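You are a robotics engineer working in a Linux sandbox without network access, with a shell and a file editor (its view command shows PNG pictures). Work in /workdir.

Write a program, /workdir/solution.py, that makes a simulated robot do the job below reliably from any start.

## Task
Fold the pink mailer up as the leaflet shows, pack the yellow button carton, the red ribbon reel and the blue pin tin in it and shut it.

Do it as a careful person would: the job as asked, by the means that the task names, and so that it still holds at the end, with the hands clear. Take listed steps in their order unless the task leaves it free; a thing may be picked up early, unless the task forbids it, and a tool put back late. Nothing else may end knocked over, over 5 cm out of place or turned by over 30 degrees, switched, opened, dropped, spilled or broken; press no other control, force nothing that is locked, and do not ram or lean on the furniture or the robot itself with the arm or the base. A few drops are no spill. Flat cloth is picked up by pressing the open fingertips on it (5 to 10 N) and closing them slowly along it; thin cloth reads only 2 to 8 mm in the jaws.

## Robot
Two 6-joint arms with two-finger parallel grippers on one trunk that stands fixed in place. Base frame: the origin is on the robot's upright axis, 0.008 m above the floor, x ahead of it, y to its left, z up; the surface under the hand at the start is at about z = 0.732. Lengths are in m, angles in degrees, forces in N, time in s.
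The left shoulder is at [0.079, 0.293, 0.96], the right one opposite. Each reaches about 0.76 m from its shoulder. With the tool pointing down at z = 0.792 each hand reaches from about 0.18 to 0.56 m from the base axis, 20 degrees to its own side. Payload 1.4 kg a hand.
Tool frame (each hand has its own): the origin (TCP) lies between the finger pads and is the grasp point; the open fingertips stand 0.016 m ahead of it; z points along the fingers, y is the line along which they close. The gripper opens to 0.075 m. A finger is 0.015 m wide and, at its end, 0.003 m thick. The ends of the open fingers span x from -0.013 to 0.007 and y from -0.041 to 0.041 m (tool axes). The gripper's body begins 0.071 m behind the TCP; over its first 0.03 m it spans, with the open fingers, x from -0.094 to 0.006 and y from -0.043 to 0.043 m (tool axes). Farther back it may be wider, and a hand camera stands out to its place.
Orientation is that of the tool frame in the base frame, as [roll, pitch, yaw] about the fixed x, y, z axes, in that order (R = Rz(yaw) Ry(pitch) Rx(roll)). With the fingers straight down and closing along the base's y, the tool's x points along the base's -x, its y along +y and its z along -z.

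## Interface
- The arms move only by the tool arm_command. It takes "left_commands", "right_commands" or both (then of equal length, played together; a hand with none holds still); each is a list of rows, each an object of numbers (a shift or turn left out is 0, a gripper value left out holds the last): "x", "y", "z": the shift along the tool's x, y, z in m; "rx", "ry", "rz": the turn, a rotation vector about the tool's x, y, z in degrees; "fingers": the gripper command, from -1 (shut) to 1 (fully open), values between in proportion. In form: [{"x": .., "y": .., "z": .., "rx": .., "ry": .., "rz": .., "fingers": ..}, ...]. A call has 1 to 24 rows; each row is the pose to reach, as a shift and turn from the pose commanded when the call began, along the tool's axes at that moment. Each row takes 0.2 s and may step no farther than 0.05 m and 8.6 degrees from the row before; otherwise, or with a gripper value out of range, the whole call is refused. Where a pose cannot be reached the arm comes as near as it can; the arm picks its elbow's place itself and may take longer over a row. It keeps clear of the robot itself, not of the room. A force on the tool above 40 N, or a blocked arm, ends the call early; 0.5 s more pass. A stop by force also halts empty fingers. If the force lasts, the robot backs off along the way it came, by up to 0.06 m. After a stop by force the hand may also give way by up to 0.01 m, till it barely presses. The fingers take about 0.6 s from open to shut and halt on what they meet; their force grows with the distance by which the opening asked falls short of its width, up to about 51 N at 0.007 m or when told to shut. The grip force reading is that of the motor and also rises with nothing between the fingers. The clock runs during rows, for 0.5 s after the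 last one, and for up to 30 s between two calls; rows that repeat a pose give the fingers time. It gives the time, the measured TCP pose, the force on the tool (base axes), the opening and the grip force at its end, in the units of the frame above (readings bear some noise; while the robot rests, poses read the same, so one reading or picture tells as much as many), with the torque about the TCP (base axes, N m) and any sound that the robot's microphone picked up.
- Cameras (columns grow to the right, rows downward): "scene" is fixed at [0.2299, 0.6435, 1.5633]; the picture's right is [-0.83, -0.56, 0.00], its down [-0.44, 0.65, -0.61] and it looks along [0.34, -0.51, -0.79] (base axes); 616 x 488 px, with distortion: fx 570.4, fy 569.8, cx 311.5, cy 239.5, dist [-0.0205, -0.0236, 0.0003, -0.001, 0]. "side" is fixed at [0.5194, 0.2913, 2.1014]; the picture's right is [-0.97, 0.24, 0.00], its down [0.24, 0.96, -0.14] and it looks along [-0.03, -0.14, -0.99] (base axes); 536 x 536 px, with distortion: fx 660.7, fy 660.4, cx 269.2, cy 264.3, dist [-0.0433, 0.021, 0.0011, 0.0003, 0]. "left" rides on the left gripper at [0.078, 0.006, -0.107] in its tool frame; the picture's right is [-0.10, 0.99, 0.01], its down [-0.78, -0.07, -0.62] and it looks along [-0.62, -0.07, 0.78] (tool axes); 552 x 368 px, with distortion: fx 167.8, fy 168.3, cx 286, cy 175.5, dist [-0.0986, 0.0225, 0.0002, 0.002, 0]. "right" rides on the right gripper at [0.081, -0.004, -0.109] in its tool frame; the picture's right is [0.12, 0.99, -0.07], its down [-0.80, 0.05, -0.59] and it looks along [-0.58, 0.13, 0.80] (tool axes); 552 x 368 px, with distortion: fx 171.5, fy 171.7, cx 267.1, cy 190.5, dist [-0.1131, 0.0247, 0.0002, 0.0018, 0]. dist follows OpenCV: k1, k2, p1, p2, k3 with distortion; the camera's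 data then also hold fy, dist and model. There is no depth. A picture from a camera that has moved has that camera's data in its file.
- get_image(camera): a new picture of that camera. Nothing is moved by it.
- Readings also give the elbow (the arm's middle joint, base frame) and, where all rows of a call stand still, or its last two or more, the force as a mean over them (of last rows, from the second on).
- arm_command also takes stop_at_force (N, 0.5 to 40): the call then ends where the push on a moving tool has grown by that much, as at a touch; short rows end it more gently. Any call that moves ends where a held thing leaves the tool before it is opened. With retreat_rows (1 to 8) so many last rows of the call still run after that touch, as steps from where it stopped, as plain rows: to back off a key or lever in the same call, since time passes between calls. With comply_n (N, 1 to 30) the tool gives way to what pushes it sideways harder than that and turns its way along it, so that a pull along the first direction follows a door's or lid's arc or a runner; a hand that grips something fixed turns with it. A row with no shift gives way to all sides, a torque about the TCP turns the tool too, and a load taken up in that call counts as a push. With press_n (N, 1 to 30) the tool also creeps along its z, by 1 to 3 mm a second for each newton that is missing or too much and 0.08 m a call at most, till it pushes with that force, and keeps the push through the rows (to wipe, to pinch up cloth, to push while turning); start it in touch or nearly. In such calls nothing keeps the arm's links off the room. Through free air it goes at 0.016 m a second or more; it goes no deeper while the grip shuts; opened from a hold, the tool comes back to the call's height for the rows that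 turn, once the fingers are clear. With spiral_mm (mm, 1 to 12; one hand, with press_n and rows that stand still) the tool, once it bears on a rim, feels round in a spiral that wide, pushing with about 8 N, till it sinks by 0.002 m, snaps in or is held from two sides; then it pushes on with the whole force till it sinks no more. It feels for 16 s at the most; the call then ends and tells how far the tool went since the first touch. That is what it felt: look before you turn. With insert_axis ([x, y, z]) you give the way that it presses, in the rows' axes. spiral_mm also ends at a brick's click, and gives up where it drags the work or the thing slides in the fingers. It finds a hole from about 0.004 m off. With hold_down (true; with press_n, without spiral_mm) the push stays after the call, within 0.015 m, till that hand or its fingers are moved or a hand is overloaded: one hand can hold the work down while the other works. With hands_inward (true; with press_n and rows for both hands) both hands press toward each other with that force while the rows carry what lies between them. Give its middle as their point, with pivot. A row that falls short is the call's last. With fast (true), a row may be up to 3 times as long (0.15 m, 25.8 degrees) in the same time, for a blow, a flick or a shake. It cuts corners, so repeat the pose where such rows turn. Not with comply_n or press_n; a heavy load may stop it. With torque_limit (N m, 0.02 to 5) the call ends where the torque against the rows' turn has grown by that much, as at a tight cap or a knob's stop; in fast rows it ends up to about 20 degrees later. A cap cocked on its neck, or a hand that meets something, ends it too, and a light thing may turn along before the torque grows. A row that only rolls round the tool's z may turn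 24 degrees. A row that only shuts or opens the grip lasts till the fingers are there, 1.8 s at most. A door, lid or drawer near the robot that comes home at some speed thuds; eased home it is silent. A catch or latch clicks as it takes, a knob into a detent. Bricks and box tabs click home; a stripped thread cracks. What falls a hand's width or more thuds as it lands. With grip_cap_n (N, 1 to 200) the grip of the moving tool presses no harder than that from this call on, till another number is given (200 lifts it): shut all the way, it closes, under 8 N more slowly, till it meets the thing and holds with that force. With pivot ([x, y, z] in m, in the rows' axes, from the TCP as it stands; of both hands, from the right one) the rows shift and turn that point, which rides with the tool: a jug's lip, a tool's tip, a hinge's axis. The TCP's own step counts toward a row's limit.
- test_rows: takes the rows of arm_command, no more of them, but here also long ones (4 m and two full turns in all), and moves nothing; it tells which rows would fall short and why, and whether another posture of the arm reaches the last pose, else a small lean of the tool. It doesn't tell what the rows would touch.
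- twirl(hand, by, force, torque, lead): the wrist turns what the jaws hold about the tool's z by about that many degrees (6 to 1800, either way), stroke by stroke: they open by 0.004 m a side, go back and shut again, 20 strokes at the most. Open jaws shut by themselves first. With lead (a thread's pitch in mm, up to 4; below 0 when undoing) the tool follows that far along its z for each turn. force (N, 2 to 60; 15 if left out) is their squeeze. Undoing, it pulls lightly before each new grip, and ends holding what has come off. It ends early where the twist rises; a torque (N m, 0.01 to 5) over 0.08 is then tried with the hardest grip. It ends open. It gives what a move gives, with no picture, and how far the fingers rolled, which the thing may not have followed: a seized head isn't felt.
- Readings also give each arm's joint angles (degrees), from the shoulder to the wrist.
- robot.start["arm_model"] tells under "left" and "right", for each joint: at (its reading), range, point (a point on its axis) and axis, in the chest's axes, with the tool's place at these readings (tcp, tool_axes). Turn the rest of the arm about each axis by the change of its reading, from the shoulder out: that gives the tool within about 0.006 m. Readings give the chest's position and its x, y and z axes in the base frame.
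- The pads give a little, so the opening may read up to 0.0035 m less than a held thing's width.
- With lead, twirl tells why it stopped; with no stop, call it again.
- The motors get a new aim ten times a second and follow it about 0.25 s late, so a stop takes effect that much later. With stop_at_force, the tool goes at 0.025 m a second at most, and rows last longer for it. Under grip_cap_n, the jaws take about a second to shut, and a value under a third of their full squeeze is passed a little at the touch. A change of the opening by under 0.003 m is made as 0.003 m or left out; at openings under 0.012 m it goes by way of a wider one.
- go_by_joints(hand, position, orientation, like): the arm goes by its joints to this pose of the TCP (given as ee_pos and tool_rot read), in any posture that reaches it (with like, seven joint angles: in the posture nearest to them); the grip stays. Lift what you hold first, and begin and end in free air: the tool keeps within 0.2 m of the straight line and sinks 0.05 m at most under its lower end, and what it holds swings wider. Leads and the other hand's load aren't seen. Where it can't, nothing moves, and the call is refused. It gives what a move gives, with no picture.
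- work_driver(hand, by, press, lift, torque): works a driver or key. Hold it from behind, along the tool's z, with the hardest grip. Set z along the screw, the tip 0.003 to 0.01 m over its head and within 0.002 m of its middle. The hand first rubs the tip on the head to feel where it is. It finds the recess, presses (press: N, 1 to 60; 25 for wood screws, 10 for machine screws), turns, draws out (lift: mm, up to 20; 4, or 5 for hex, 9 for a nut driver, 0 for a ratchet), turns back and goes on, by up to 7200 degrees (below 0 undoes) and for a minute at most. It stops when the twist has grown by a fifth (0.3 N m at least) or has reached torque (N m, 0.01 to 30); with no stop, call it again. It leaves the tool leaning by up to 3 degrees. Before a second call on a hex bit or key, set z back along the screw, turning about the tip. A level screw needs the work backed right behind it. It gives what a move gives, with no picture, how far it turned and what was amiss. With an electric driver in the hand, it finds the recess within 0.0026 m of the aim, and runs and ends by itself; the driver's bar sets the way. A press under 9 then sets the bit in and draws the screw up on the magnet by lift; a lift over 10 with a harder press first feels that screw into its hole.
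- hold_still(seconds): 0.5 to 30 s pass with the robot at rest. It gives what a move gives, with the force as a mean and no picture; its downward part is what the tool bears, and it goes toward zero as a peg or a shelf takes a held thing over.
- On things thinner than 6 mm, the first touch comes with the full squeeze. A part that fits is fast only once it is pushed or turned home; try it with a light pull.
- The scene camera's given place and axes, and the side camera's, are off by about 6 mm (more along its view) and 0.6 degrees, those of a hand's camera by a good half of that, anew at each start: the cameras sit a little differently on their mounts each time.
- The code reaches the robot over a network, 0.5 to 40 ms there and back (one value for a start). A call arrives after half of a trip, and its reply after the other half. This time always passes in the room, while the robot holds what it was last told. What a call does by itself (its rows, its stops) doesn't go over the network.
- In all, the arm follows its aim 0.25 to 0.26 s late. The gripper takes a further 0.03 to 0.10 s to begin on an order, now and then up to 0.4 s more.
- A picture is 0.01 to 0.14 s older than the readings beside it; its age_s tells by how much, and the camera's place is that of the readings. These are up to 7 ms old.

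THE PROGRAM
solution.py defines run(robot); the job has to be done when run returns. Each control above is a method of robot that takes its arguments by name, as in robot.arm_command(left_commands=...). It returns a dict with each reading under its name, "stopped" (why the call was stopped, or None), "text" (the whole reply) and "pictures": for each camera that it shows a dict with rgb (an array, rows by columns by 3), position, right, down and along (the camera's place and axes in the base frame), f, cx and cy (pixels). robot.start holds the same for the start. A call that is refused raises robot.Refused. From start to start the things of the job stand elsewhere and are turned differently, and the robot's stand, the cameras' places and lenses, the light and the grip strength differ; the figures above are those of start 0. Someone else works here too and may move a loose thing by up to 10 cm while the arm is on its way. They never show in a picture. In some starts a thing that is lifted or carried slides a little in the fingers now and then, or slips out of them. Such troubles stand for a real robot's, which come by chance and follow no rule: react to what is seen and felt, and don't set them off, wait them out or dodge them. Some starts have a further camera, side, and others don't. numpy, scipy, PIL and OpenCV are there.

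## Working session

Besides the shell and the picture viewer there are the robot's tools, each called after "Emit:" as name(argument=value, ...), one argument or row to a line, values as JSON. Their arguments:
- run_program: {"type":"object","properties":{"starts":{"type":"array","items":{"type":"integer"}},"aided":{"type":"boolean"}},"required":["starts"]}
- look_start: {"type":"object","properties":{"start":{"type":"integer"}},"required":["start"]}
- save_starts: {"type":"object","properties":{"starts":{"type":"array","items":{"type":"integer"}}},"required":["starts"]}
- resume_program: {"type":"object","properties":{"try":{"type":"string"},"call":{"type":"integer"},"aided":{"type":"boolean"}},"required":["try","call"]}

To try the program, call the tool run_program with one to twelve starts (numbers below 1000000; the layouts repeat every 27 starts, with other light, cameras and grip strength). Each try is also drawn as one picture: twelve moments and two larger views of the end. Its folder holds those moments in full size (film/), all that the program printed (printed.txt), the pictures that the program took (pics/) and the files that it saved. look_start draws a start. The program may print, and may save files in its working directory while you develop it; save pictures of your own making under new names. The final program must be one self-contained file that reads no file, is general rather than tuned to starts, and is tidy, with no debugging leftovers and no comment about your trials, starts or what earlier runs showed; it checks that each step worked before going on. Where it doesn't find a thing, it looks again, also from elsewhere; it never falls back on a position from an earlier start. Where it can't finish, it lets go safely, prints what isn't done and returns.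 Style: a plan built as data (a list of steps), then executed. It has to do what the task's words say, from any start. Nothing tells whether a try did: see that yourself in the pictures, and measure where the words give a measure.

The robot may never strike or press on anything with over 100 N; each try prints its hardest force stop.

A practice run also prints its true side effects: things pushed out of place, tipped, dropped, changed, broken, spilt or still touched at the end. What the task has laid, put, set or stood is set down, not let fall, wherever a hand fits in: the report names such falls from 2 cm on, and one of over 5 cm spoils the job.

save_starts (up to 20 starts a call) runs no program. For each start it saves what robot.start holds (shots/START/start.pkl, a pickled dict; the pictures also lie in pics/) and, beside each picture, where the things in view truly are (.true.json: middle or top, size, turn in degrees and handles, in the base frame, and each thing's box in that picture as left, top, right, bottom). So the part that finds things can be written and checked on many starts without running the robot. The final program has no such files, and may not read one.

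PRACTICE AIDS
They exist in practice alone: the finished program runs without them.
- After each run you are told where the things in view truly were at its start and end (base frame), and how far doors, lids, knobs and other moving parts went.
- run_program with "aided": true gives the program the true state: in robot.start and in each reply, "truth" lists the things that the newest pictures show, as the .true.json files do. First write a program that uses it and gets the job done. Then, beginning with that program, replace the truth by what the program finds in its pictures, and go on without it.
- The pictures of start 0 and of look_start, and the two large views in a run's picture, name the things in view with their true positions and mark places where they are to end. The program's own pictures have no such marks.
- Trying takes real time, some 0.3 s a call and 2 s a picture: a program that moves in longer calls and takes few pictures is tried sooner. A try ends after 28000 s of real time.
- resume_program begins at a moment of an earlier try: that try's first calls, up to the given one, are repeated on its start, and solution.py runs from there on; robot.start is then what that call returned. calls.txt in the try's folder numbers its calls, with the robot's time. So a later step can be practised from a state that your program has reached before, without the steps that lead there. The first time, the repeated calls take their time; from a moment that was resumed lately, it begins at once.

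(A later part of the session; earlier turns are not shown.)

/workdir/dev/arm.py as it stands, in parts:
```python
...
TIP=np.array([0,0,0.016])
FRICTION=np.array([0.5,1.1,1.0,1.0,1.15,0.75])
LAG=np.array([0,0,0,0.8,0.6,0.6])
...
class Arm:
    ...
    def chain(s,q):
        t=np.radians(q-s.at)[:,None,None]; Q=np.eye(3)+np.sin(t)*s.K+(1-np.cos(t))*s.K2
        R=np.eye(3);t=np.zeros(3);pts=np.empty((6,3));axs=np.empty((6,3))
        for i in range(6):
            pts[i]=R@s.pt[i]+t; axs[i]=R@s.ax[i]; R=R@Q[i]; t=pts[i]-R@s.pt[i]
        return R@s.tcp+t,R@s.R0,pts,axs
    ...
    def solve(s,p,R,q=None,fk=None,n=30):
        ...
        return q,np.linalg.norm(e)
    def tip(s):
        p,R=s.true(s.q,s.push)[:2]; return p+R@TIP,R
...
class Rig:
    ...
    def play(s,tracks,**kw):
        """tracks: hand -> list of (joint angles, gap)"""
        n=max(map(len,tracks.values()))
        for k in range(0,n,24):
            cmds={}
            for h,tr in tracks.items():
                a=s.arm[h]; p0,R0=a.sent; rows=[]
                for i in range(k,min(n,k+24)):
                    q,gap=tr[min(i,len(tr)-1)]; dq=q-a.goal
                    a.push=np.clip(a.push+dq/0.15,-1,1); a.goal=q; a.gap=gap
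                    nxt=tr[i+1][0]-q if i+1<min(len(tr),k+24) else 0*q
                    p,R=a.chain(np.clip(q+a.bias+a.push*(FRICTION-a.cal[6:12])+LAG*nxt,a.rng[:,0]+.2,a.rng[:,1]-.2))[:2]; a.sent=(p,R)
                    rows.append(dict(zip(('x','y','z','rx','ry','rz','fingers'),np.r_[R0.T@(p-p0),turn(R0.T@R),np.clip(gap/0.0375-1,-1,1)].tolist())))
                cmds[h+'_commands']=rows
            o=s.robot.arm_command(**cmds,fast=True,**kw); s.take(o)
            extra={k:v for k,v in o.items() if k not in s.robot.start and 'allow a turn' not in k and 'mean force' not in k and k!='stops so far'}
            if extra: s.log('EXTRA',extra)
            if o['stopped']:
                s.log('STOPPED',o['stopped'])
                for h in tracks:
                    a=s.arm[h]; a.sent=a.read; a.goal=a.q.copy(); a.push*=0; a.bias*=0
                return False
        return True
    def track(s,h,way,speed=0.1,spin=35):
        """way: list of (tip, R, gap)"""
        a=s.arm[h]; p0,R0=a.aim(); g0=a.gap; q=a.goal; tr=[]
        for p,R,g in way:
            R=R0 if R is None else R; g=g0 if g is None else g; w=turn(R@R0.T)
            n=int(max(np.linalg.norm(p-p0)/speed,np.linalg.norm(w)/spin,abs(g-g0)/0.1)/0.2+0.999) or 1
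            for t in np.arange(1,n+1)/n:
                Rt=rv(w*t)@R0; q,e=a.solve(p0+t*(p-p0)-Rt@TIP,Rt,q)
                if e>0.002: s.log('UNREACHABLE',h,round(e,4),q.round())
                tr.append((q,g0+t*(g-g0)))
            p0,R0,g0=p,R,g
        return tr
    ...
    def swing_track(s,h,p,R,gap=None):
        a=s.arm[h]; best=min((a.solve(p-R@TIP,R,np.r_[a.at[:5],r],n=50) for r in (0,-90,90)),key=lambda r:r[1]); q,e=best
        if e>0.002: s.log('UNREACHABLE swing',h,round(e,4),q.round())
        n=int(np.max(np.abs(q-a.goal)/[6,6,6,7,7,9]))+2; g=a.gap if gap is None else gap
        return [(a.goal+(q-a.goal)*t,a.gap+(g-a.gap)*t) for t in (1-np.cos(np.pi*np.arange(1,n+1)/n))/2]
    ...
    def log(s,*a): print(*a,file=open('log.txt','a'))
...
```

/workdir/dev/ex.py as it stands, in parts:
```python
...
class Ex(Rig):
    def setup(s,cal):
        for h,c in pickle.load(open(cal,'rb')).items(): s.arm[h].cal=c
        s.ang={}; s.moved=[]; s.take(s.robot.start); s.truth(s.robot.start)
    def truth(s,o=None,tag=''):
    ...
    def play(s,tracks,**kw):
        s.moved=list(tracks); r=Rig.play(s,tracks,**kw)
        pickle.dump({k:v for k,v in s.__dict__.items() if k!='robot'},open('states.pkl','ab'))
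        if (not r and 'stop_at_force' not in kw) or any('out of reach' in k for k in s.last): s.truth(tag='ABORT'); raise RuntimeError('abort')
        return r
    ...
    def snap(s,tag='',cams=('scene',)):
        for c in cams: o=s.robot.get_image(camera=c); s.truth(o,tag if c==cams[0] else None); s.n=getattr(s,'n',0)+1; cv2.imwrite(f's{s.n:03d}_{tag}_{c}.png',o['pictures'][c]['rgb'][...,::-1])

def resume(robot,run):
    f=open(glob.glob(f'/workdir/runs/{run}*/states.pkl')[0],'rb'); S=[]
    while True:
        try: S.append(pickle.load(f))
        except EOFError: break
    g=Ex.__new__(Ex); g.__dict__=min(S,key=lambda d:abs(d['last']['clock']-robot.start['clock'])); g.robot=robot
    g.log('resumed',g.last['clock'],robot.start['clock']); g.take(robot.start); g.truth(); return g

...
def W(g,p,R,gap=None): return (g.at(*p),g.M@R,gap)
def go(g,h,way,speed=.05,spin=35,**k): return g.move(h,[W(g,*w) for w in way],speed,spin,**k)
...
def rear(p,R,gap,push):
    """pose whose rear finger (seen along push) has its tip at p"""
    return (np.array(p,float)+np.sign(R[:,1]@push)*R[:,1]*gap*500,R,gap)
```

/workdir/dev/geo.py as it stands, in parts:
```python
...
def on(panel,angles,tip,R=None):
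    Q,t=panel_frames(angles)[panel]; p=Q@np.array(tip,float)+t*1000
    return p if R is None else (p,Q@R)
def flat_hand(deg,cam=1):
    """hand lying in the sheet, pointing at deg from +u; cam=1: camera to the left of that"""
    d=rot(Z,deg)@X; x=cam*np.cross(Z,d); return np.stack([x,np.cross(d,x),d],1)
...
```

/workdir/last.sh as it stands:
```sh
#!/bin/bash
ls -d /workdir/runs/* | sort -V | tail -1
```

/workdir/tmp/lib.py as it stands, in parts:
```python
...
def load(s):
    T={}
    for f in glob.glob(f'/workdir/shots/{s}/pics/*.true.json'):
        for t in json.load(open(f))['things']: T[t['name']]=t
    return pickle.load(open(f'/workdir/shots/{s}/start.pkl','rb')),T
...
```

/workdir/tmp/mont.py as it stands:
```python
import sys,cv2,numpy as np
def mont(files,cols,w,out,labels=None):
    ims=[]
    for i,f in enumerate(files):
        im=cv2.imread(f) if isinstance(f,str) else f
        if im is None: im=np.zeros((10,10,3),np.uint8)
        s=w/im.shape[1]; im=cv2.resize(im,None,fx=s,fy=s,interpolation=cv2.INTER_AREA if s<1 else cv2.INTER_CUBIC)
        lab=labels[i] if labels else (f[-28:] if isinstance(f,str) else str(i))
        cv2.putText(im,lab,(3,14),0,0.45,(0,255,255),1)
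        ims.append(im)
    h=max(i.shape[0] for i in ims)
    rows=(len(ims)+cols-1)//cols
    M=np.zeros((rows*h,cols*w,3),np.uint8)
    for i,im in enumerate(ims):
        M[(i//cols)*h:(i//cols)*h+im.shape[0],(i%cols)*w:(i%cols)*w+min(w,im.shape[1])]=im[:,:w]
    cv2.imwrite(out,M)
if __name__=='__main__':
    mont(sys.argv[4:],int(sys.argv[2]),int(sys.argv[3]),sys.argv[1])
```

Emit:
run_program(
  starts=[7,2,21],
  aided=true,
)

```text
start 7: the program ran to its end; ended at 96 s after 66 calls; force stops 0; side effects: none; picture: runs/025_start7/film.png
truly, at the start (base frame, m): pink mailer middle [0.348, 0.094, 0.741], turned -79.0 degrees; yellow button carton middle [0.457, -0.227, 0.757], turned 136.0 degrees; pink mailer inside top [0.352, 0.095, 0.742], turned -79.0 degrees; red ribbon reel middle [0.307, -0.225, 0.758], turned 7.0 degrees; blue pin tin middle [0.376, -0.238, 0.756], turned 52.0 degrees; pink mailer front wall middle [0.259, 0.077, 0.741], turned to 0.0 degrees (shut 90.0, open 0.0); pink mailer right front ear middle [0.283, -0.037, 0.741], turned to -0.0 degrees (shut 90.0, open 0.0); notions board middle [0.373, -0.232, 0.744], turned -87.0 degrees; pink mailer right outer wall middle [0.372, -0.028, 0.741], turned to -0.0 degrees (shut 90.0, open 0.0); pink mailer right wall top middle [0.379, -0.063, 0.741], turned to 0.0 degrees (shut 90.0, open 0.0); pink mailer right inner wall middle [0.385, -0.096, 0.741], turned to 0.0 degrees (shut 90.0, open 0.0); pink mailer left front ear middle [0.237, 0.191, 0.741], turned to -0.0 degrees (shut 90.0, open 0.0); pink mailer back wall middle [0.437, 0.112, 0.741], turned to -0.0 degrees (shut 90.0, open 0.0); pink mailer left outer wall middle [0.323, 0.217, 0.741],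 turned to -0.0 degrees (shut 90.0, open 0.0); pink mailer right back ear middle [0.458, -0.002, 0.741], turned to 0.0 degrees (shut 90.0, open 0.0); pink mailer left wall top middle [0.316, 0.251, 0.741], turned to 0.0 degrees (shut 90.0, open 0.0)
truly, at the end (base frame, m): pink mailer middle [0.348, 0.094, 0.741], turned -79.0 degrees; yellow button carton middle [0.457, -0.227, 0.757], turned 136.0 degrees; pink mailer inside top [0.352, 0.095, 0.742], turned -79.0 degrees; red ribbon reel middle [0.307, -0.225, 0.758], turned 7.0 degrees; blue pin tin middle [0.376, -0.238, 0.756], turned 52.0 degrees; pink mailer back wall middle [0.437, 0.112, 0.741], turned to -0.0 degrees (shut 90.0, open 0.0); pink mailer right inner wall middle [0.385, -0.096, 0.741], turned to 0.0 degrees (shut 90.0, open 0.0); notions board middle [0.373, -0.232, 0.744], turned -87.0 degrees; pink mailer left back ear middle [0.412, 0.226, 0.741], turned to 0.0 degrees (shut 90.0, open 0.0); pink mailer lid middle [0.524, 0.129, 0.741], turned to -0.0 degrees (shut 90.0, open 0.0); pink mailer right wall top middle [0.379, -0.063, 0.741], turned to 0.0 degrees (shut 90.0, open 0.0); pink mailer left lid wing middle [0.504, 0.233, 0.741], turned to 0.0 degrees (shut 90.0, open 0.0); pink mailer left outer wall middle [0.323, 0.217, 0.741], turned to -0.0 degrees (shut 90.0, open 0.0); pink mailer right outer wall middle [0.372, -0.028, 0.741], turned to -0.0 degrees (shut 90.0, open 0.0); pink mailer right back ear middle [0.458, -0.002, 0.741], turned to 0.0 degrees (shut 90.0, open 0.0); pink mailer left wall top middle [0.316, 0.251, 0.741], turned to 0.0 degrees (shut 90.0, open 0.0)
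truly, parts that move: pink mailer front wall turns from 90 (shut) to 0 (open) degrees: 0 at the start, 0 to 0 on the way, 0 at the end; pink mailer right front ear turns from 90 (shut) to 0 (open) degrees: -0 at the start, -0 to -0 on the way, -0 at the end; pink mailer right outer wall turns from 90 (shut) to 0 (open) degrees: -0 at the start, -0 to -0 on the way, -0 at the end; pink mailer right wall top turns from 90 (shut) to 0 (open) degrees: 0 at the start, 0 to 0 on the way, 0 at the end; pink mailer right inner wall turns from 90 (shut) to 0 (open) degrees: 0 at the start, 0 to 0 on the way, 0 at the end; pink mailer left front ear turns from 90 (shut) to 0 (open) degrees: -0 at the start, -0 to -0 on the way, -0 at the end; pink mailer back wall turns from 90 (shut) to 0 (open) degrees: -0 at the start, -0 to -0 on the way, -0 at the end; pink mailer left outer wall turns from 90 (shut) to 0 (open) degrees: -0 at the start, -0 to -0 on the way, -0 at the end

start 2: the program ran to its end; ended at 96 s after 66 calls; force stops 0; side effects: none; picture: runs/025_start2/film.png
truly, at the start (base frame, m): pink mailer middle [0.405, 0.257, 0.737], turned -59.0 degrees; yellow button carton middle [0.556, -0.042, 0.752], turned 140.0 degrees; pink mailer inside top [0.409, 0.259, 0.738], turned -59.0 degrees; red ribbon reel middle [0.399, -0.123, 0.753], turned -167.0 degrees; blue pin tin middle [0.475, -0.063, 0.752], turned -76.0 degrees; pink mailer front wall middle [0.328, 0.21, 0.737], turned to 0.0 degrees (shut 90.0, open 0.0); pink mailer left front ear middle [0.269, 0.311, 0.737], turned to -0.0 degrees (shut 90.0, open 0.0); pink mailer left outer wall middle [0.341, 0.364, 0.737], turned to -0.0 degrees (shut 90.0, open 0.0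); pink mailer left wall top middle [0.323, 0.394, 0.737], turned to 0.0 degrees (shut 90.0, open 0.0); pink mailer left inner wall middle [0.305, 0.423, 0.737], turned to 0.0 degrees (shut 90.0, open 0.0); pink mailer right front ear middle [0.389, 0.111, 0.737], turned to -0.0 degrees (shut 90.0, open 0.0); pink mailer back wall middle [0.483, 0.304, 0.737], turned to -0.0 degrees (shut 90.0, open 0.0); pink mailer left back ear middle [0.422, 0.402, 0.737], turned to 0.0 degrees (shut 90.0, open 0.0); pink mailer right outer wall middle [0.47, 0.15, 0.737], turned to -0.0 degrees (shut 90.0, open 0.0); pink mailer right wall top middle [0.488, 0.12, 0.737], turned to 0.0 degrees (shut 90.0, open 0.0); pink mailer right back ear middle [0.542, 0.203, 0.737], turned to 0.0 degrees (shut 90.0, open 0.0)
truly, at the end (base frame, m): pink mailer middle [0.405, 0.257, 0.737], turned -59.0 degrees; yellow button carton middle [0.556, -0.042, 0.752], turned 140.0 degrees; pink mailer inside top [0.409, 0.259, 0.738], turned -59.0 degrees; red ribbon reel middle [0.399, -0.123, 0.753], turned -167.0 degrees; blue pin tin middle [0.475, -0.063, 0.752], turned -76.0 degrees; pink mailer right outer wall middle [0.47, 0.15, 0.737], turned to -0.0 degrees (shut 90.0, open 0.0); pink mailer right wall top middle [0.488, 0.12, 0.737], turned to 0.0 degrees (shut 90.0, open 0.0); pink mailer right front ear middle [0.389, 0.111, 0.737], turned to -0.0 degrees (shut 90.0, open 0.0); notions board middle [0.489, -0.079, 0.74], turned -66.0 degrees; pink mailer right inner wall middle [0.505, 0.091, 0.737], turned to 0.0 degrees (shut 90.0, open 0.0); pink mailer right back ear middle [0.542, 0.203, 0.737], turned to 0.0 degrees (shut 90.0, open 0.0); pink mailer front wall middle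 [0.328, 0.21, 0.737], turned to 0.0 degrees (shut 90.0, open 0.0); pink mailer back wall middle [0.483, 0.304, 0.737], turned to -0.0 degrees (shut 90.0, open 0.0); pink mailer right lid wing middle [0.614, 0.26, 0.737], turned to 0.0 degrees (shut 90.0, open 0.0); pink mailer lid middle [0.559, 0.349, 0.737], turned to -0.0 degrees (shut 90.0, open 0.0); pink mailer left front ear middle [0.269, 0.311, 0.737], turned to -0.0 degrees (shut 90.0, open 0.0)
truly, parts that move: pink mailer front wall turns from 90 (shut) to 0 (open) degrees: 0 at the start, 0 to 0 on the way, 0 at the end; pink mailer left front ear turns from 90 (shut) to 0 (open) degrees: -0 at the start, -0 to -0 on the way, -0 at the end; pink mailer left outer wall turns from 90 (shut) to 0 (open) degrees: -0 at the start, -0 to -0 on the way, -0 at the end; pink mailer left wall top turns from 90 (shut) to 0 (open) degrees: 0 at the start, 0 to 0 on the way, 0 at the end; pink mailer left inner wall turns from 90 (shut) to 0 (open) degrees: 0 at the start, 0 to 0 on the way, 0 at the end; pink mailer right front ear turns from 90 (shut) to 0 (open) degrees: -0 at the start, -0 to -0 on the way, -0 at the end; pink mailer back wall turns from 90 (shut) to 0 (open) degrees: -0 at the start, -0 to -0 on the way, -0 at the end; pink mailer left back ear turns from 90 (shut) to 0 (open) degrees: 0 at the start, 0 to 0 on the way, 0 at the end

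start 21: the program ran to its end; ended at 97 s after 66 calls; force stops 0; side effects: none; picture: runs/025_start21/film.png
truly, at the start (base frame, m): pink mailer middle [0.468, 0.069, 0.74], turned -80.0 degrees; yellow button carton middle [0.567, -0.22, 0.755], turned 10.0 degrees; pink mailer inside top [0.472, 0.069, 0.741], turned -80.0 degrees; red ribbon reel middle [0.472, -0.22, 0.755], turned -15.0 degrees; blue pin tin middle [0.418, -0.189, 0.756], turned -68.0 degrees; pink mailer left front ear middle [0.36, 0.168, 0.74], turned to -0.0 degrees (shut 90.0, open 0.0); pink mailer front wall middle [0.379, 0.053, 0.74], turned to 0.0 degrees (shut 90.0, open 0.0); pink mailer left outer wall middle [0.446, 0.192, 0.74], turned to -0.0 degrees (shut 90.0, open 0.0); pink mailer left wall top middle [0.44, 0.226, 0.74], turned to 0.0 degrees (shut 90.0, open 0.0); notions board middle [0.489, -0.21, 0.743], turned -91.0 degrees; pink mailer right front ear middle [0.4, -0.061, 0.74], turned to -0.0 degrees (shut 90.0, open 0.0); pink mailer left inner wall middle [0.434, 0.26, 0.74], turned to 0.0 degrees (shut 90.0, open 0.0); pink mailer right inner wall middle [0.502, -0.123, 0.74], turned to 0.0 degrees (shut 90.0, open 0.0); pink mailer right outer wall middle [0.49, -0.054, 0.74], turned to -0.0 degrees (shut 90.0, open 0.0); pink mailer left back ear middle [0.536, 0.199, 0.74], turned to 0.0 degrees (shut 90.0, open 0.0); pink mailer back wall middle [0.557, 0.084, 0.74], turned to -0.0 degrees (shut 90.0, open 0.0)
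truly, at the end (base frame, m): pink mailer middle [0.468, 0.069, 0.74], turned -80.0 degrees; yellow button carton middle [0.567, -0.22, 0.755], turned 10.0 degrees; pink mailer inside top [0.472, 0.069, 0.741], turned -80.0 degrees; red ribbon reel middle [0.472, -0.22, 0.755], turned -15.0 degrees; blue pin tin middle [0.418, -0.189, 0.756], turned -68.0 degrees; pink mailer left outer wall middle [0.446, 0.192, 0.74], turned to -0.0 degrees (shut 90.0, open 0.0); notions board middle [0.489, -0.21, 0.743], turned -91.0 degrees; pink mailer right inner wall middle [0.502, -0.123, 0.74], turned to 0.0 degrees (shut 90.0, open 0.0); pink mailer left wall top middle [0.44, 0.226, 0.74], turned to 0.0 degrees (shut 90.0, open 0.0); pink mailer right wall top middle [0.496, -0.089, 0.74], turned to 0.0 degrees (shut 90.0, open 0.0); pink mailer left front ear middle [0.36, 0.168, 0.74], turned to -0.0 degrees (shut 90.0, open 0.0); pink mailer right front ear middle [0.4, -0.061, 0.74], turned to -0.0 degrees (shut 90.0, open 0.0); pink mailer left inner wall middle [0.434, 0.26, 0.74], turned to 0.0 degrees (shut 90.0, open 0.0); pink mailer left back ear middle [0.536, 0.199, 0.74], turned to 0.0 degrees (shut 90.0, open 0.0); pink mailer right outer wall middle [0.49, -0.054, 0.74], turned to -0.0 degrees (shut 90.0, open 0.0); pink mailer front wall middle [0.379, 0.053, 0.74], turned to 0.0 degrees (shut 90.0, open 0.0)
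truly, parts that move: pink mailer left front ear turns from 90 (shut) to 0 (open) degrees: -0 at the start, -0 to -0 on the way, -0 at the end; pink mailer front wall turns from 90 (shut) to 0 (open) degrees: 0 at the start, 0 to 0 on the way, 0 at the end; pink mailer left outer wall turns from 90 (shut) to 0 (open) degrees: -0 at the start, -0 to -0 on the way, -0 at the end; pink mailer left wall top turns from 90 (shut) to 0 (open) degrees: 0 at the start, 0 to 0 on the way, 0 at the end; pink mailer right front ear turns from 90 (shut) to 0 (open) degrees: -0 at the start, -0 to -0 on the way, -0 at the end; pink mailer left inner wall turns from 90 (shut) to 0 (open) degrees: 0 at the start, 0 to 0 on the way, 0 at the end; pink mailer right inner wall turns from 90 (shut) to 0 (open) degrees: 0 at the start, 0 to 0 on the way, 0 at the end; pink mailer right outer wall turns from 90 (shut) to 0 (open) degrees: -0 at the start, -0 to -0 on the way, -0 at the end
```

```bash
cd /workdir; cat runs/025*/log.txt | cut -c1-150 | head; cat > tmp/fric.py <<'EOF'
import sys; sys.path[:0]=['/workdir/dev']
from ex import *
np.set_printoptions(precision=2,suppress=True,linewidth=200,formatter={'float':lambda x:'%5.2f'%x})
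def grav(a,q):
    p,R,pts,axs=a.chain(q); com=[(pts[1]+pts[2])/2,(pts[2]+pts[3])/2,(pts[3]+pts[4])/2,(pts[4]+pts[5])/2,pts[5]+.04*R[:,2]]; m=[1.3,.9,.46,.36,.6]
    return np.array([sum(9.81*mm*np.cross(c-pts[j],-Z)@axs[j] for mm,c in list(zip(m,com))[max(j-1,0):]) for j in range(6)])
for f in sorted(glob.glob('runs/025*/out.pkl')):
    arms,out=pickle.load(open(f,'rb'))
    for h in arms:
        D=[o for o in out if o[0]==h]; T=np.array([grav(arms[h],o[2]) for o in D]); S=np.sign([o[3] for o in D]); E=np.array([o[4]-o[2] for o in D]); V=np.array([o[3]/o[1] for o in D])
        print(f[5:16],h[0],end=' ')
        for j in range(6):
            A=np.c_[S[:,j],S[:,j]*abs(T[:,j]),T[:,j],V[:,j]]; c=np.linalg.solve(A.T@A+.01*np.eye(4),A.T@E[:,j]); print(c[[0,3]] if j in(0,5) else c,'%.2f'%np.std(A@c-E[:,j]),end='')
        print()
print(T.min(0),T.max(0))
EOF
python3 tmp/fric.py
```

```text
025_start2/ l [ 0.55 -0.09] 0.12[ 0.54  0.13 -0.03 -0.13] 0.21[ 0.26  0.15 -0.03 -0.01] 0.27[ 1.04  0.23 -0.10  0.21] 0.22[ 0.99  0.18 -0.03  0.10] 0.12[ 0.79  0.09] 0.13
025_start2/ r [ 0.52 -0.04] 0.11[ 0.50  0.15 -0.04 -0.08] 0.13[ 0.37  0.17 -0.02 -0.05] 0.26[ 1.13  0.16  0.04  0.10] 0.19[ 0.94  0.10 -0.21  0.16] 0.14[ 0.77  0.19] 0.15
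025_start21 l [ 0.50 -0.04] 0.09[ 0.64  0.12 -0.03 -0.09] 0.17[ 1.05  0.02 -0.03 -0.14] 0.24[ 0.91  0.30 -0.02  0.03] 0.18[ 0.95  0.07 -0.15  0.05] 0.11[ 0.75  0.05] 0.14
025_start21 r [ 0.52  0.01] 0.09[ 0.57  0.13 -0.03 -0.04] 0.13[ 0.19  0.18 -0.04  0.03] 0.18[ 1.03  0.20 -0.04  0.04] 0.15[ 1.00 -0.07 -0.20  0.12] 0.11[ 0.63  0.10] 0.12
025_start7/ l [ 0.49 -0.07] 0.13[ 0.40  0.14 -0.03 -0.13] 0.16[ 0.92  0.03 -0.02 -0.10] 0.25[ 0.97  0.21 -0.12  0.00] 0.20[ 1.15  0.22 -0.34  0.08] 0.12[ 0.65  0.11] 0.14
025_start7/ r [ 0.50 -0.09] 0.13[ 0.50  0.14 -0.04 -0.12] 0.16[ 0.75  0.06 -0.01  0.16] 0.25[ 1.09  0.23 -0.10  0.04] 0.21[ 1.16  0.08 -0.28  0.03] 0.13[ 0.84  0.06] 0.14
[ 0.00  3.20  4.41 -0.08 -0.02 -0.00] [ 0.00  9.65  5.56  1.27  0.36  0.00]cat: 'runs/025*/log.txt': No such file or directory
```

```bash
cd /workdir && python3 - <<'EOF'
s=open('dev/arm.py').read()
s=s.replace("FRICTION=np.array([0.5,1.1,1.0,1.0,1.15,0.75])","FRICTION=np.array([.48,.48,.5,1.05,1.05,.78]); LOADED=np.array([0,.135,.13,.22,.1,0]); DROOP=np.array([0,.033,.027,.06,.2,0]); MASS=np.array([1.3,.9,.46,.36,.6])")
s=s.replace("    def tip(s):","""    def lead(s,q,push):
        p,R,pts,axs=s.chain(q); com=np.r_[(pts[1:5]+pts[2:6])/2,[pts[5]+.04*R[:,2]]]
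        t=np.array([9.81*MASS[max(j-1,0):]@np.cross(Z,com[max(j-1,0):]-pts[j])@axs[j] for j in range(6)])
        return push*(FRICTION+LOADED*abs(t)-s.cal[6:12])-DROOP*t
    def tip(s):""")
s=s.replace("a.push*(FRICTION-a.cal[6:12])","a.lead(q,a.push)")
open('dev/arm.py','w').write(s)
EOF
cat > solution.py <<'EOF'
import sys; sys.path[:0]=['/workdir/dev']
from ex import *
ori=geo.ori
def run(robot):
    g=Ex(robot); g.setup('/workdir/tmp/cal7.pkl')
    R=ori(0,5,25); P=lambda v,w:rear((88,-v,w),R,.03,Y)
    L=ori(0,5,-20)
    g.play({'right':g.swing_track('right',*W(g,*P(155,50))),'left':g.swing_track('left',*W(g,(85,50,50),L,.02))})
    go(g,'left',[((85,50,10),L),((85,50,-18),L)]); g.truth(tag='hold')
    for k in range(3):
        go(g,'right',[P(152,12),P(150,-6),P(124,-6)]); g.truth(tag='in')
        go(g,'right',[P(124,6),P(122,14),P(119,22)],.02); g.truth(tag='22')
        go(g,'right',[P(115,30),P(110,36),P(104,42),P(100,47)],.03); g.truth(tag='47')
        if g.ang.get('bearR',0)>40: break
        go(g,'right',[P(160,45)])
    else: return
    def G(th,lam,eps,gap=0,v=112): return (*on('bearR',dict(back=th,bearR=eps),(93,-v,0),flat_hand(180-lam)),gap)
    go(g,'right',[P(102,38),P(103,19)],.03); g.truth(tag='deep')
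    go(g,'right',[G(0,90,62,.004),G(0,90,62,0)],.02,grip_cap_n=25); g.truth(tag='pinch'); g.log(g.arm['right'].width)
    go(g,'left',[((85,50,30),L),((0,200,100),ori(0,0,-10))],.15)
    for a in((20,80,50),(45,68,35),(70,62,15),(90,62,0),(120,62,-10),(152,62,-20)):
        go(g,'right',[G(*a)],spin=25); g.truth(tag=str(a))
        if a[0]==90: g.snap('a',('scene','left'))
    g.snap('b',('scene','left'))
EOF
cat > show.sh <<'EOF'
#!/bin/bash
cd /workdir; d=$(./last.sh); echo $d; cut -c1-${2:-190} $d/log.txt | uniq | tail -${1:-40}; grep -A12 Traceback $d/printed.txt | tail -6; ls $d/s0*.png >/dev/null 2>&1 && python3 tmp/mont.py tmp/a.png 2 520 $d/s0*.png; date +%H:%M
EOF
chmod +x show.sh
```

```text
(no output)
```

Emit:
run_program(
  starts=[7],
  aided=true,
)

```text
start 7: the program ran to its end; ended at 28 s after 18 calls; force stops 0; side effects: none; picture: runs/026_start7/film.png
truly, at the start (base frame, m): pink mailer middle [0.348, 0.094, 0.741], turned -79.0 degrees; yellow button carton middle [0.457, -0.227, 0.757], turned 136.0 degrees; pink mailer inside top [0.352, 0.095, 0.742], turned -79.0 degrees; red ribbon reel middle [0.307, -0.225, 0.758], turned 7.0 degrees; blue pin tin middle [0.376, -0.238, 0.756], turned 52.0 degrees; pink mailer front wall middle [0.259, 0.077, 0.741], turned to 0.0 degrees (shut 90.0, open 0.0); pink mailer right front ear middle [0.283, -0.037, 0.741], turned to -0.0 degrees (shut 90.0, open 0.0); notions board middle [0.373, -0.232, 0.744], turned -87.0 degrees; pink mailer right outer wall middle [0.372, -0.028, 0.741], turned to -0.0 degrees (shut 90.0, open 0.0); pink mailer right wall top middle [0.379, -0.063, 0.741], turned to 0.0 degrees (shut 90.0, open 0.0); pink mailer right inner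 wall middle [0.385, -0.096, 0.741], turned to 0.0 degrees (shut 90.0, open 0.0); pink mailer left front ear middle [0.237, 0.191, 0.741], turned to -0.0 degrees (shut 90.0, open 0.0); pink mailer back wall middle [0.437, 0.112, 0.741], turned to -0.0 degrees (shut 90.0, open 0.0); pink mailer left outer wall middle [0.323, 0.217, 0.741], turned to -0.0 degrees (shut 90.0, open 0.0); pink mailer right back ear middle [0.458, -0.002, 0.741], turned to 0.0 degrees (shut 90.0, open 0.0); pink mailer left wall top middle [0.316, 0.251, 0.741], turned to 0.0 degrees (shut 90.0, open 0.0)
truly, at the end (base frame, m): pink mailer middle [0.347, 0.094, 0.741], turned -79.0 degrees; yellow button carton middle [0.457, -0.227, 0.757], turned 136.0 degrees; pink mailer inside top [0.351, 0.095, 0.743], turned -79.0 degrees; red ribbon reel middle [0.307, -0.225, 0.758], turned 7.0 degrees; blue pin tin middle [0.376, -0.238, 0.756], turned 52.0 degrees; pink mailer right outer wall middle [0.372, -0.028, 0.741], turned to 0.0 degrees (shut 90.0, open 0.0); pink mailer right wall top middle [0.379, -0.063, 0.741], turned to 0.0 degrees (shut 90.0, open 0.0); pink mailer right back ear middle [0.457, -0.001, 0.75], turned to 20.1 degrees (shut 90.0, open 0.0); pink mailer right inner wall middle [0.385, -0.096, 0.741], turned to 0.0 degrees (shut 90.0, open 0.0); pink mailer left inner wall middle [0.308, 0.284, 0.741], turned to -0.0 degrees (shut 90.0, open 0.0); pink mailer right front ear middle [0.283, -0.037, 0.741], turned to 0.0 degrees (shut 90.0, open 0.0); pink mailer left wall top middle [0.315, 0.251, 0.741], turned to -0.0 degrees (shut 90.0, open 0.0); pink mailer left outer wall middle [0.322, 0.217, 0.741], turned to 0.0 degrees (shut 90.0, open 0.0); pink mailer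 back wall middle [0.436, 0.112, 0.741], turned to -0.0 degrees (shut 90.0, open 0.0); pink mailer right lid wing middle [0.544, 0.027, 0.741], turned to 0.0 degrees (shut 90.0, open 0.0); pink mailer front wall middle [0.258, 0.076, 0.741], turned to -0.0 degrees (shut 90.0, open 0.0)
truly, parts that move: pink mailer front wall turns from 90 (shut) to 0 (open) degrees: 0 at the start, 0 to 0 on the way, -0 at the end; pink mailer right front ear turns from 90 (shut) to 0 (open) degrees: -0 at the start, -0 to -0 on the way, 0 at the end; pink mailer right outer wall turns from 90 (shut) to 0 (open) degrees: -0 at the start, -0 to -0 on the way, 0 at the end; pink mailer right wall top turns from 90 (shut) to 0 (open) degrees: 0 at the start, 0 to 0 on the way, 0 at the end; pink mailer right inner wall turns from 90 (shut) to 0 (open) degrees: 0 at the start, 0 to 0 on the way, 0 at the end; pink mailer left front ear turns from 90 (shut) to 0 (open) degrees: -0 at the start, -0 to -0 on the way, -0 at the end; pink mailer back wall turns from 90 (shut) to 0 (open) degrees: -0 at the start, -0 to -0 on the way, -0 at the end; pink mailer left outer wall turns from 90 (shut) to 0 (open) degrees: -0 at the start, -0 to -0 on the way, 0 at the end
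```

```bash
cd /workdir && ./show.sh
```

```text
/workdir/runs/026_start7
 @0.0 c 348,94,741 11,0  |
hold @4.6 c 348,94,741 11,0  | l 88,52,4 e3,2,22 F-0,4,17
in @6.9 c 348,94,741 11,0  | r 91,-127,6 e3,-17,6 F-7,-6,6
22 @9.3 c 348,94,741 11,0 bearR=15 | r 91,-125,21 e3,-20,-8 F1,-4,-3
47 @11.4 c 348,94,741 11,0 bearR=60 | r 91,-100,55 e3,-14,1 F0,-3,-1
deep @13.1 c 348,94,741 11,0 bearR=18 | r 90,-121,23 e2,-32,-3 F0,-5,4
pinch @15.3 c 348,94,741 11,0 bearR=20 | r 86,-108,18 e-7,-8,-1 F-6,-2,1
0.0
(20, 80, 50) @18.9 c 347,94,741 11,0 bearR=20 | r 83,-106,26 e-4,-1,-2 F4,0,-1
(45, 68, 35) @20.4 c 347,94,741 11,0 bearR=20 | r 74,-108,33 e-0,-0,-0 F4,1,-1
(70, 62, 15) @22.4 c 347,94,741 11,0 bearR=20 | r 62,-112,32 e-3,-0,-2 F3,1,-1
(90, 62, 0) @23.9 c 347,94,741 11,0 bearR=20 | r 59,-112,33 e-0,-0,-1 F3,1,-3
a @23.9 c 347,94,741 11,0 bearR=20 | r 59,-112,33 e-0,-0,-1 F3,1,-3
(120, 62, -10) @25.9 c 347,94,741 11,0 bearR=20 | r 44,-112,30 e-2,0,-1 F2,0,-2
(152, 62, -20) @27.8 c 347,94,741 11,0 bearR=20 | r 28,-110,20 e-5,0,-3 F0,-0,1
b @27.8 c 347,94,741 11,0 bearR=20 | r 28,-110,20 e-5,0,-3 F0,-0,1
10:57
```

View /workdir/tmp/a.png

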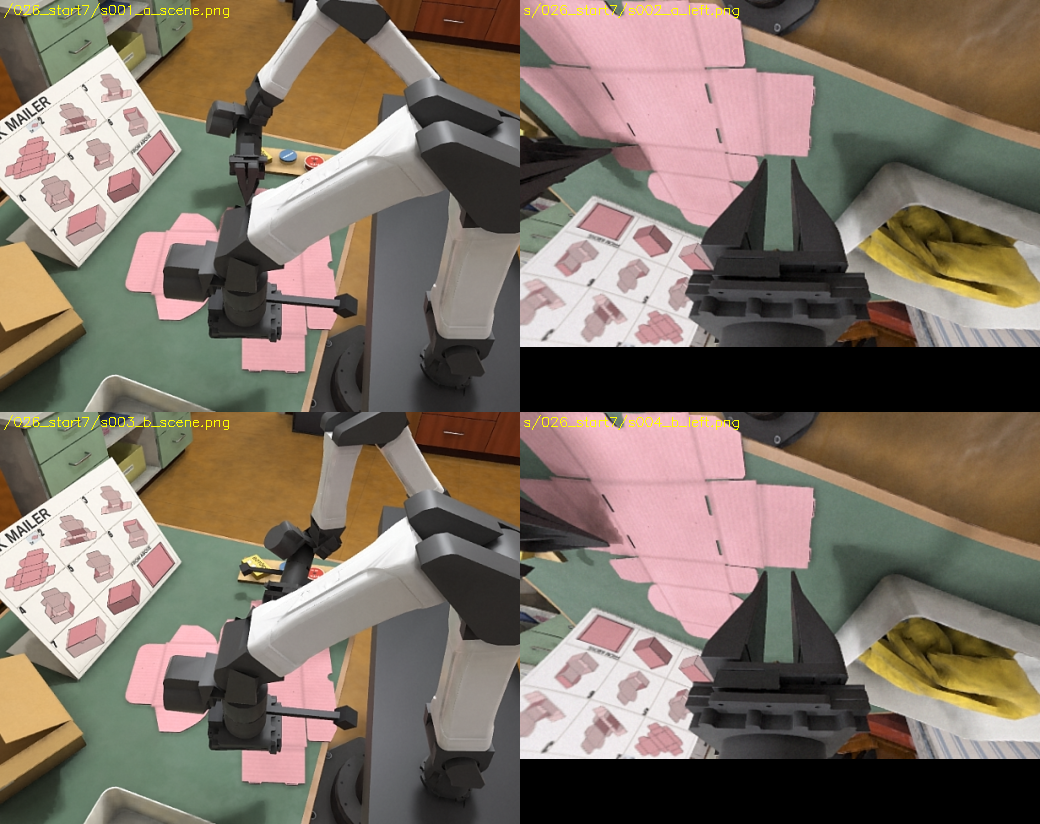

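```bash
cd /workdir && grep -n " 11.4 s" runs/026_start7/calls.txt; cat > solution.py <<'EOF'
import sys; sys.path[:0]=['/workdir/dev']
from ex import *
ori=geo.ori
def run(robot):
    g=resume(robot,'026')
    P=lambda v,w,lean,gap:rear((90,-v,w),ori(0,0,lean),gap,Y)
    L=ori(0,5,-20)
    def G(th,lam,eps,gap=0,v=112): return (*on('bearR',dict(back=th,bearR=eps),(93,-v,0),flat_hand(180-lam)),gap)
    go(g,'right',[P(130,45,30,.05),P(152,22,40,.05),P(150,6,45,.05)],.08); g.truth(tag='out')
    go(g,'right',[P(130,7,45,.05),P(113,9,45,.04)],.04); g.truth(tag='deep')
    go(g,'right',[G(0,90,45,.005),G(0,90,45,0)],.02,grip_cap_n=25); g.truth(tag='pinch'); g.log(g.arm['right'].width)
    if g.arm['right'].width<.001 and g.ang['bearR']<35: return
    go(g,'left',[((85,50,30),L),((0,200,100),ori(0,0,-10))],.15)
    for a in((20,80,42),(45,68,32),(70,62,15),(90,62,0),(120,62,-10),(152,62,-20)):
        go(g,'right',[G(*a)],spin=25); g.truth(tag=str(a))
        if a[0]==90: g.snap('a',('scene','left'))
    g.snap('b',('scene','left'))
EOF
```

```text
5:5 11.4 s arm_command
```

Emit:
resume_program(
  try="026_start7",
  call=5,
  aided=true,
)

```text
start 7: the program ran to its end; ended at 38 s after 14 calls; force stops 0; side effects: ml board was pushed out of place; notions mailer right front ear is still touched; notions mailer right back ear is still touched; picture: runs/027_start7/film.png
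truly, at the start (base frame, m): pink mailer middle [0.348, 0.094, 0.741], turned -79.0 degrees; yellow button carton middle [0.457, -0.227, 0.757], turned 136.0 degrees; pink mailer inside top [0.352, 0.095, 0.742], turned -79.0 degrees; red ribbon reel middle [0.307, -0.225, 0.758], turned 7.0 degrees; blue pin tin middle [0.376, -0.238, 0.756], turned 52.0 degrees; pink mailer front wall middle [0.259, 0.077, 0.741], turned to 0.0 degrees (shut 90.0, open 0.0); pink mailer right front ear middle [0.283, -0.037, 0.741], turned to -0.0 degrees (shut 90.0, open 0.0); notions board middle [0.373, -0.232, 0.744], turned -87.0 degrees; pink mailer right outer wall middle [0.372, -0.028, 0.741], turned to -0.0 degrees (shut 90.0, open 0.0); pink mailer right wall top middle [0.379, -0.063, 0.741], turned to 0.0 degrees (shut 90.0, open 0.0); pink mailer right inner wall middle [0.385, -0.096, 0.741], turned to 0.0 degrees (shut 90.0, open 0.0); pink mailer left front ear middle [0.237, 0.191, 0.741], turned to -0.0 degrees (shut 90.0, open 0.0); pink mailer back wall middle [0.437, 0.112, 0.741], turned to -0.0 degrees (shut 90.0, open 0.0); pink mailer left outer wall middle [0.323, 0.217, 0.741], turned to -0.0 degrees (shut 90.0, open 0.0); pink mailer right back ear middle [0.458, -0.002, 0.741], turned to 0.0 degrees (shut 90.0, open 0.0); pink mailer left wall top middle [0.316, 0.251, 0.741], turned to 0.0 degrees (shut 90.0, open 0.0)
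truly, at the end (base frame, m): pink mailer middle [0.419, -0.08, 0.748], turned 24.0 degrees; yellow button carton middle [0.48, -0.253, 0.757], turned 158.0 degrees; pink mailer inside top [0.418, -0.076, 0.75], turned 24.0 degrees; red ribbon reel middle [0.339, -0.306, 0.758], turned 28.0 degrees; blue pin tin middle [0.408, -0.292, 0.756], turned 73.0 degrees; pink mailer right back ear middle [0.485, -0.006, 0.789], turned to 89.6 degrees (shut 90.0, open 0.0); pink mailer right outer wall middle [0.533, -0.03, 0.748], turned to 0.0 degrees (shut 90.0, open 0.0); pink mailer right wall top middle [0.565, -0.016, 0.748], turned to 0.0 degrees (shut 90.0, open 0.0); pink mailer right lid wing middle [0.479, 0.045, 0.87], turned to 0.0 degrees (shut 90.0, open 0.0); pink mailer back wall middle [0.392, -0.019, 0.783], turned to 70.2 degrees (shut 90.0, open 0.0); pink mailer right inner wall middle [0.597, -0.002, 0.748], turned to 0.0 degrees (shut 90.0, open 0.0); pink mailer lid middle [0.383, 0.002, 0.869], turned to -0.1 degrees (shut 90.0, open 0.0); pink mailer right front ear middle [0.561, -0.115, 0.742], turned to -0.2 degrees (shut 90.0, open 0.0); pink mailer front wall middle [0.455, -0.162, 0.742], turned to 3.1 degrees (shut 90.0, open 0.0); pink mailer tuck flap middle [0.374, 0.023, 0.951], turned to -0.0 degrees (shut 90.0, open 0.0); pink mailer left back ear middle [0.286, -0.066, 0.782], turned to -0.9 degrees (shut 90.0, open 0.0)
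truly, parts that move: pink mailer front wall turns from 90 (shut) to 0 (open) degrees: 0 at the start, 0 to 3.1 on the way, 3.1 at the end; pink mailer right front ear turns from 90 (shut) to 0 (open) degrees: -0 at the start, -0.2 to 1.3 on the way, -0.2 at the end; pink mailer right outer wall turns from 90 (shut) to 0 (open) degrees: -0 at the start, -0 to -0 on the way, 0 at the end; pink mailer right wall top turns from 90 (shut) to 0 (open) degrees: 0 at the start, 0 to 0 on the way, 0 at the end; pink mailer right inner wall turns from 90 (shut) to 0 (open) degrees: 0 at the start, 0 to 0 on the way, 0 at the end; pink mailer left front ear turns from 90 (shut) to 0 (open) degrees: -0 at the start, -0 to -0 on the way, -0 at the end; pink mailer back wall turns from 90 (shut) to 0 (open) degrees: -0 at the start, -0 to 70.2 on the way, 70.2 at the end; pink mailer left outer wall turns from 90 (shut) to 0 (open) degrees: -0 at the start, -0 to -0 on the way, -0 at the end
```

```bash
cd /workdir && ./show.sh
```

```text
/workdir/runs/027_start7
UNREACHABLE right 0.1321 [  20.   81.   32.   80.   34. -116.]
UNREACHABLE right 0.1471 [  20.   81.   32.   80.   34. -116.]
UNREACHABLE right 0.1626 [  20.   81.   32.   80.   33. -116.]
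UNREACHABLE right 0.1784 [  19.   82.   32.   79.   33. -116.]
UNREACHABLE right 0.1945 [  19.   82.   32.   79.   33. -116.]
UNREACHABLE right 0.2107 [  19.   82.   32.   79.   33. -116.]
UNREACHABLE right 0.2272 [  19.   82.   32.   79.   33. -116.]
UNREACHABLE right 0.2437 [  19.   83.   32.   79.   33. -116.]
UNREACHABLE right 0.2603 [  19.   83.   32.   79.   32. -116.]
UNREACHABLE right 0.277 [  19.   83.   32.   79.   32. -116.]
UNREACHABLE right 0.2938 [  19.   84.   32.   79.   32. -116.]
UNREACHABLE right 0.3106 [  19.   84.   32.   79.   32. -116.]
UNREACHABLE right 0.3275 [  19.   84.   32.   79.   32. -116.]
(120, 62, -10) @32.1 c 406,-93,741 118,0 back=70 bearR=88 fearR=1 | r 51,-92,35 e13,16,49 F-5,1,16
UNREACHABLE right 0.0197 [  19.   93.   14.   86.   31. -116.]
UNREACHABLE right 0.043 [  18.   86.   29.   86.   30. -116.]
UNREACHABLE right 0.0557 [  18.   86.   29.   83.   29. -116.]
UNREACHABLE right 0.0707 [  18.   87.   29.   82.   28. -116.]
UNREACHABLE right 0.0867 [  18.   87.   29.   81.   28. -116.]
UNREACHABLE right 0.1033 [  17.   87.   29.   81.   27. -116.]
UNREACHABLE right 0.1202 [  17.   88.   29.   80.   26. -116.]
UNREACHABLE right 0.1373 [  17.   88.   29.   80.   25. -116.]
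UNREACHABLE right 0.1545 [  17.   88.   29.   80.   24. -116.]
UNREACHABLE right 0.1717 [  16.   89.   29.   80.   23. -116.]
UNREACHABLE right 0.189 [  16.   89.   29.   80.   23. -116.]
UNREACHABLE right 0.2062 [  16.   89.   29.   80.   22. -116.]
UNREACHABLE right 0.2235 [  16.   90.   29.   80.   21. -116.]
UNREACHABLE right 0.2408 [  16.   90.   29.   80.   20. -116.]
UNREACHABLE right 0.258 [  16.   91.   29.   80.   19. -116.]
UNREACHABLE right 0.2752 [  16.   91.   29.   80.   18. -116.]
UNREACHABLE right 0.2924 [  16.   91.   29.   80.   17. -116.]
UNREACHABLE right 0.3095 [  16.   92.   29.   80.   17. -116.]
UNREACHABLE right 0.3266 [  16.   92.   29.   80.   16. -116.]
UNREACHABLE right 0.3436 [  16.   93.   29.   80.   15. -116.]
UNREACHABLE right 0.3605 [  16.   93.   29.   80.   14. -116.]
UNREACHABLE right 0.3774 [  16.   94.   29.   80.   13. -116.]
UNREACHABLE right 0.3941 [  17.   94.   29.   81.   12. -116.]
UNREACHABLE right 0.4108 [  17.   95.   29.   81.   11. -116.]
(152, 62, -20) @37.6 c 419,-80,748 114,5 back=70 bearR=90 front=3 | r 48,-87,31 e-12,-14,77 F-4,0,32
b @37.6 c 419,-80,748 114,5 back=70 bearR=90 front=3 | r 48,-87,31 e-12,-14,77 F-4,0,32
11:00
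```

View /workdir/tmp/a.png

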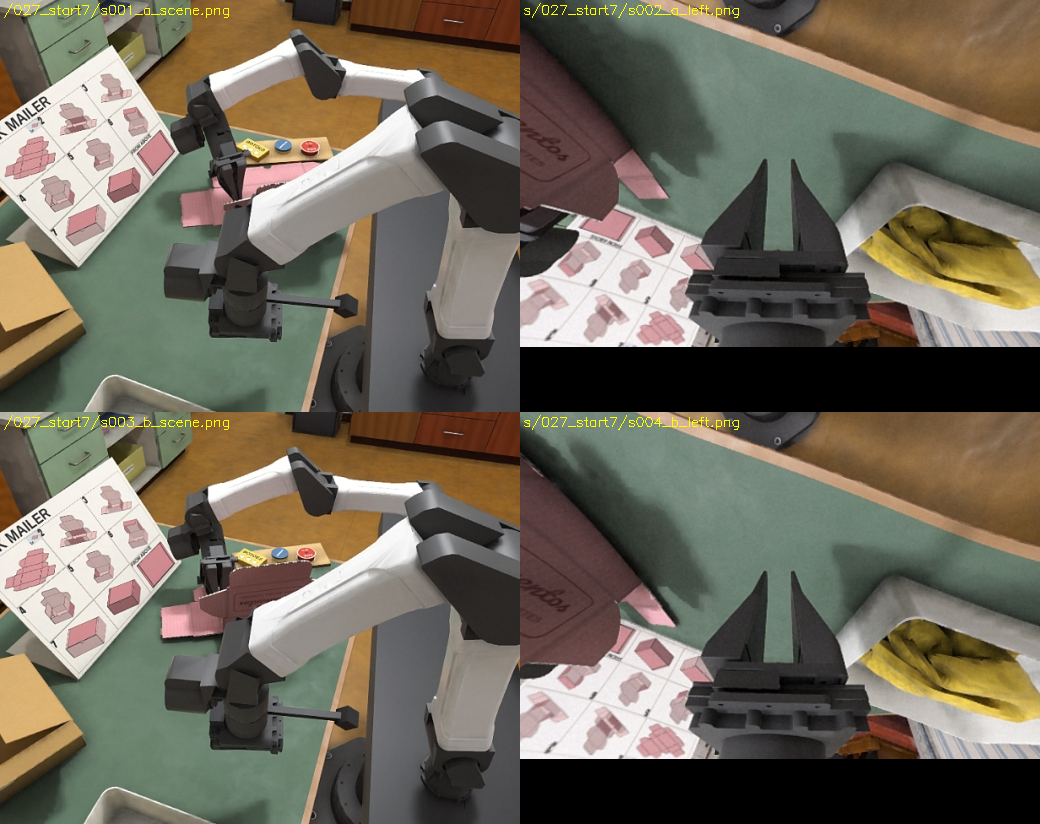

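```bash
cd /workdir && grep -v UNREACH runs/027_start7/log.txt | cut -c1-170; python3 - <<'EOF'
s=open('/workdir/dev/arm.py').read()
s=s.replace("if e>0.002: s.log('UNREACHABLE',h,round(e,4),q.round())","if e>0.01: raise RuntimeError(f'UNREACHABLE {h} {e} {q.round()}')")
s=s.replace("if e>0.002: s.log('UNREACHABLE swing',h,round(e,4),q.round())","if e>0.01: raise RuntimeError(f'UNREACHABLE swing {h} {e} {q.round()}')")
open('/workdir/dev/arm.py','w').write(s)
EOF
```

```text
resumed 11.4 11.4
 @11.4 c 348,94,741 11,0 bearR=60 | r 91,-100,55 e3,-14,1 F-1,-3,-1
out @12.9 c 348,94,741 11,0 bearR=26 | r 89,-137,19 e-1,-5,-5 F-1,1,1
deep @14.4 c 348,94,741 11,0 bearR=32 | r 88,-100,21 e-2,-1,-2 F-5,-1,1
pinch @17.3 c 348,93,741 11,0 bearR=44 | r 93,-104,16 e-0,0,0 F-5,-0,1
0.0024
(20, 80, 42) @20.9 c 333,79,744 18,3 back=8 bearR=43 | r 87,-105,24 e-4,2,2 F5,-0,-1
(45, 68, 32) @22.7 c 302,38,747 36,5 back=22 bearR=42 | r 82,-105,33 e-5,6,4 F4,-2,-1
(70, 62, 15) @25.0 c 303,-24,752 63,6 back=52 bearR=39 front=1 | r 68,-100,45 e5,-0,16 F-1,4,4
(90, 62, 0) @27.6 c 377,-95,741 113,0 back=62 bearR=79 fearR=1 | r 55,-96,37 e12,18,11 F2,0,7
a @27.6 c 377,-95,741 113,0 back=62 bearR=79 fearR=1 | r 55,-96,37 e12,18,11 F2,0,7
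(120, 62, -10) @32.1 c 406,-93,741 118,0 back=70 bearR=88 fearR=1 | r 51,-92,35 e13,16,49 F-5,1,16
(152, 62, -20) @37.6 c 419,-80,748 114,5 back=70 bearR=90 front=3 | r 48,-87,31 e-12,-14,77 F-4,0,32
b @37.6 c 419,-80,748 114,5 back=70 bearR=90 front=3 | r 48,-87,31 e-12,-14,77 F-4,0,32
```

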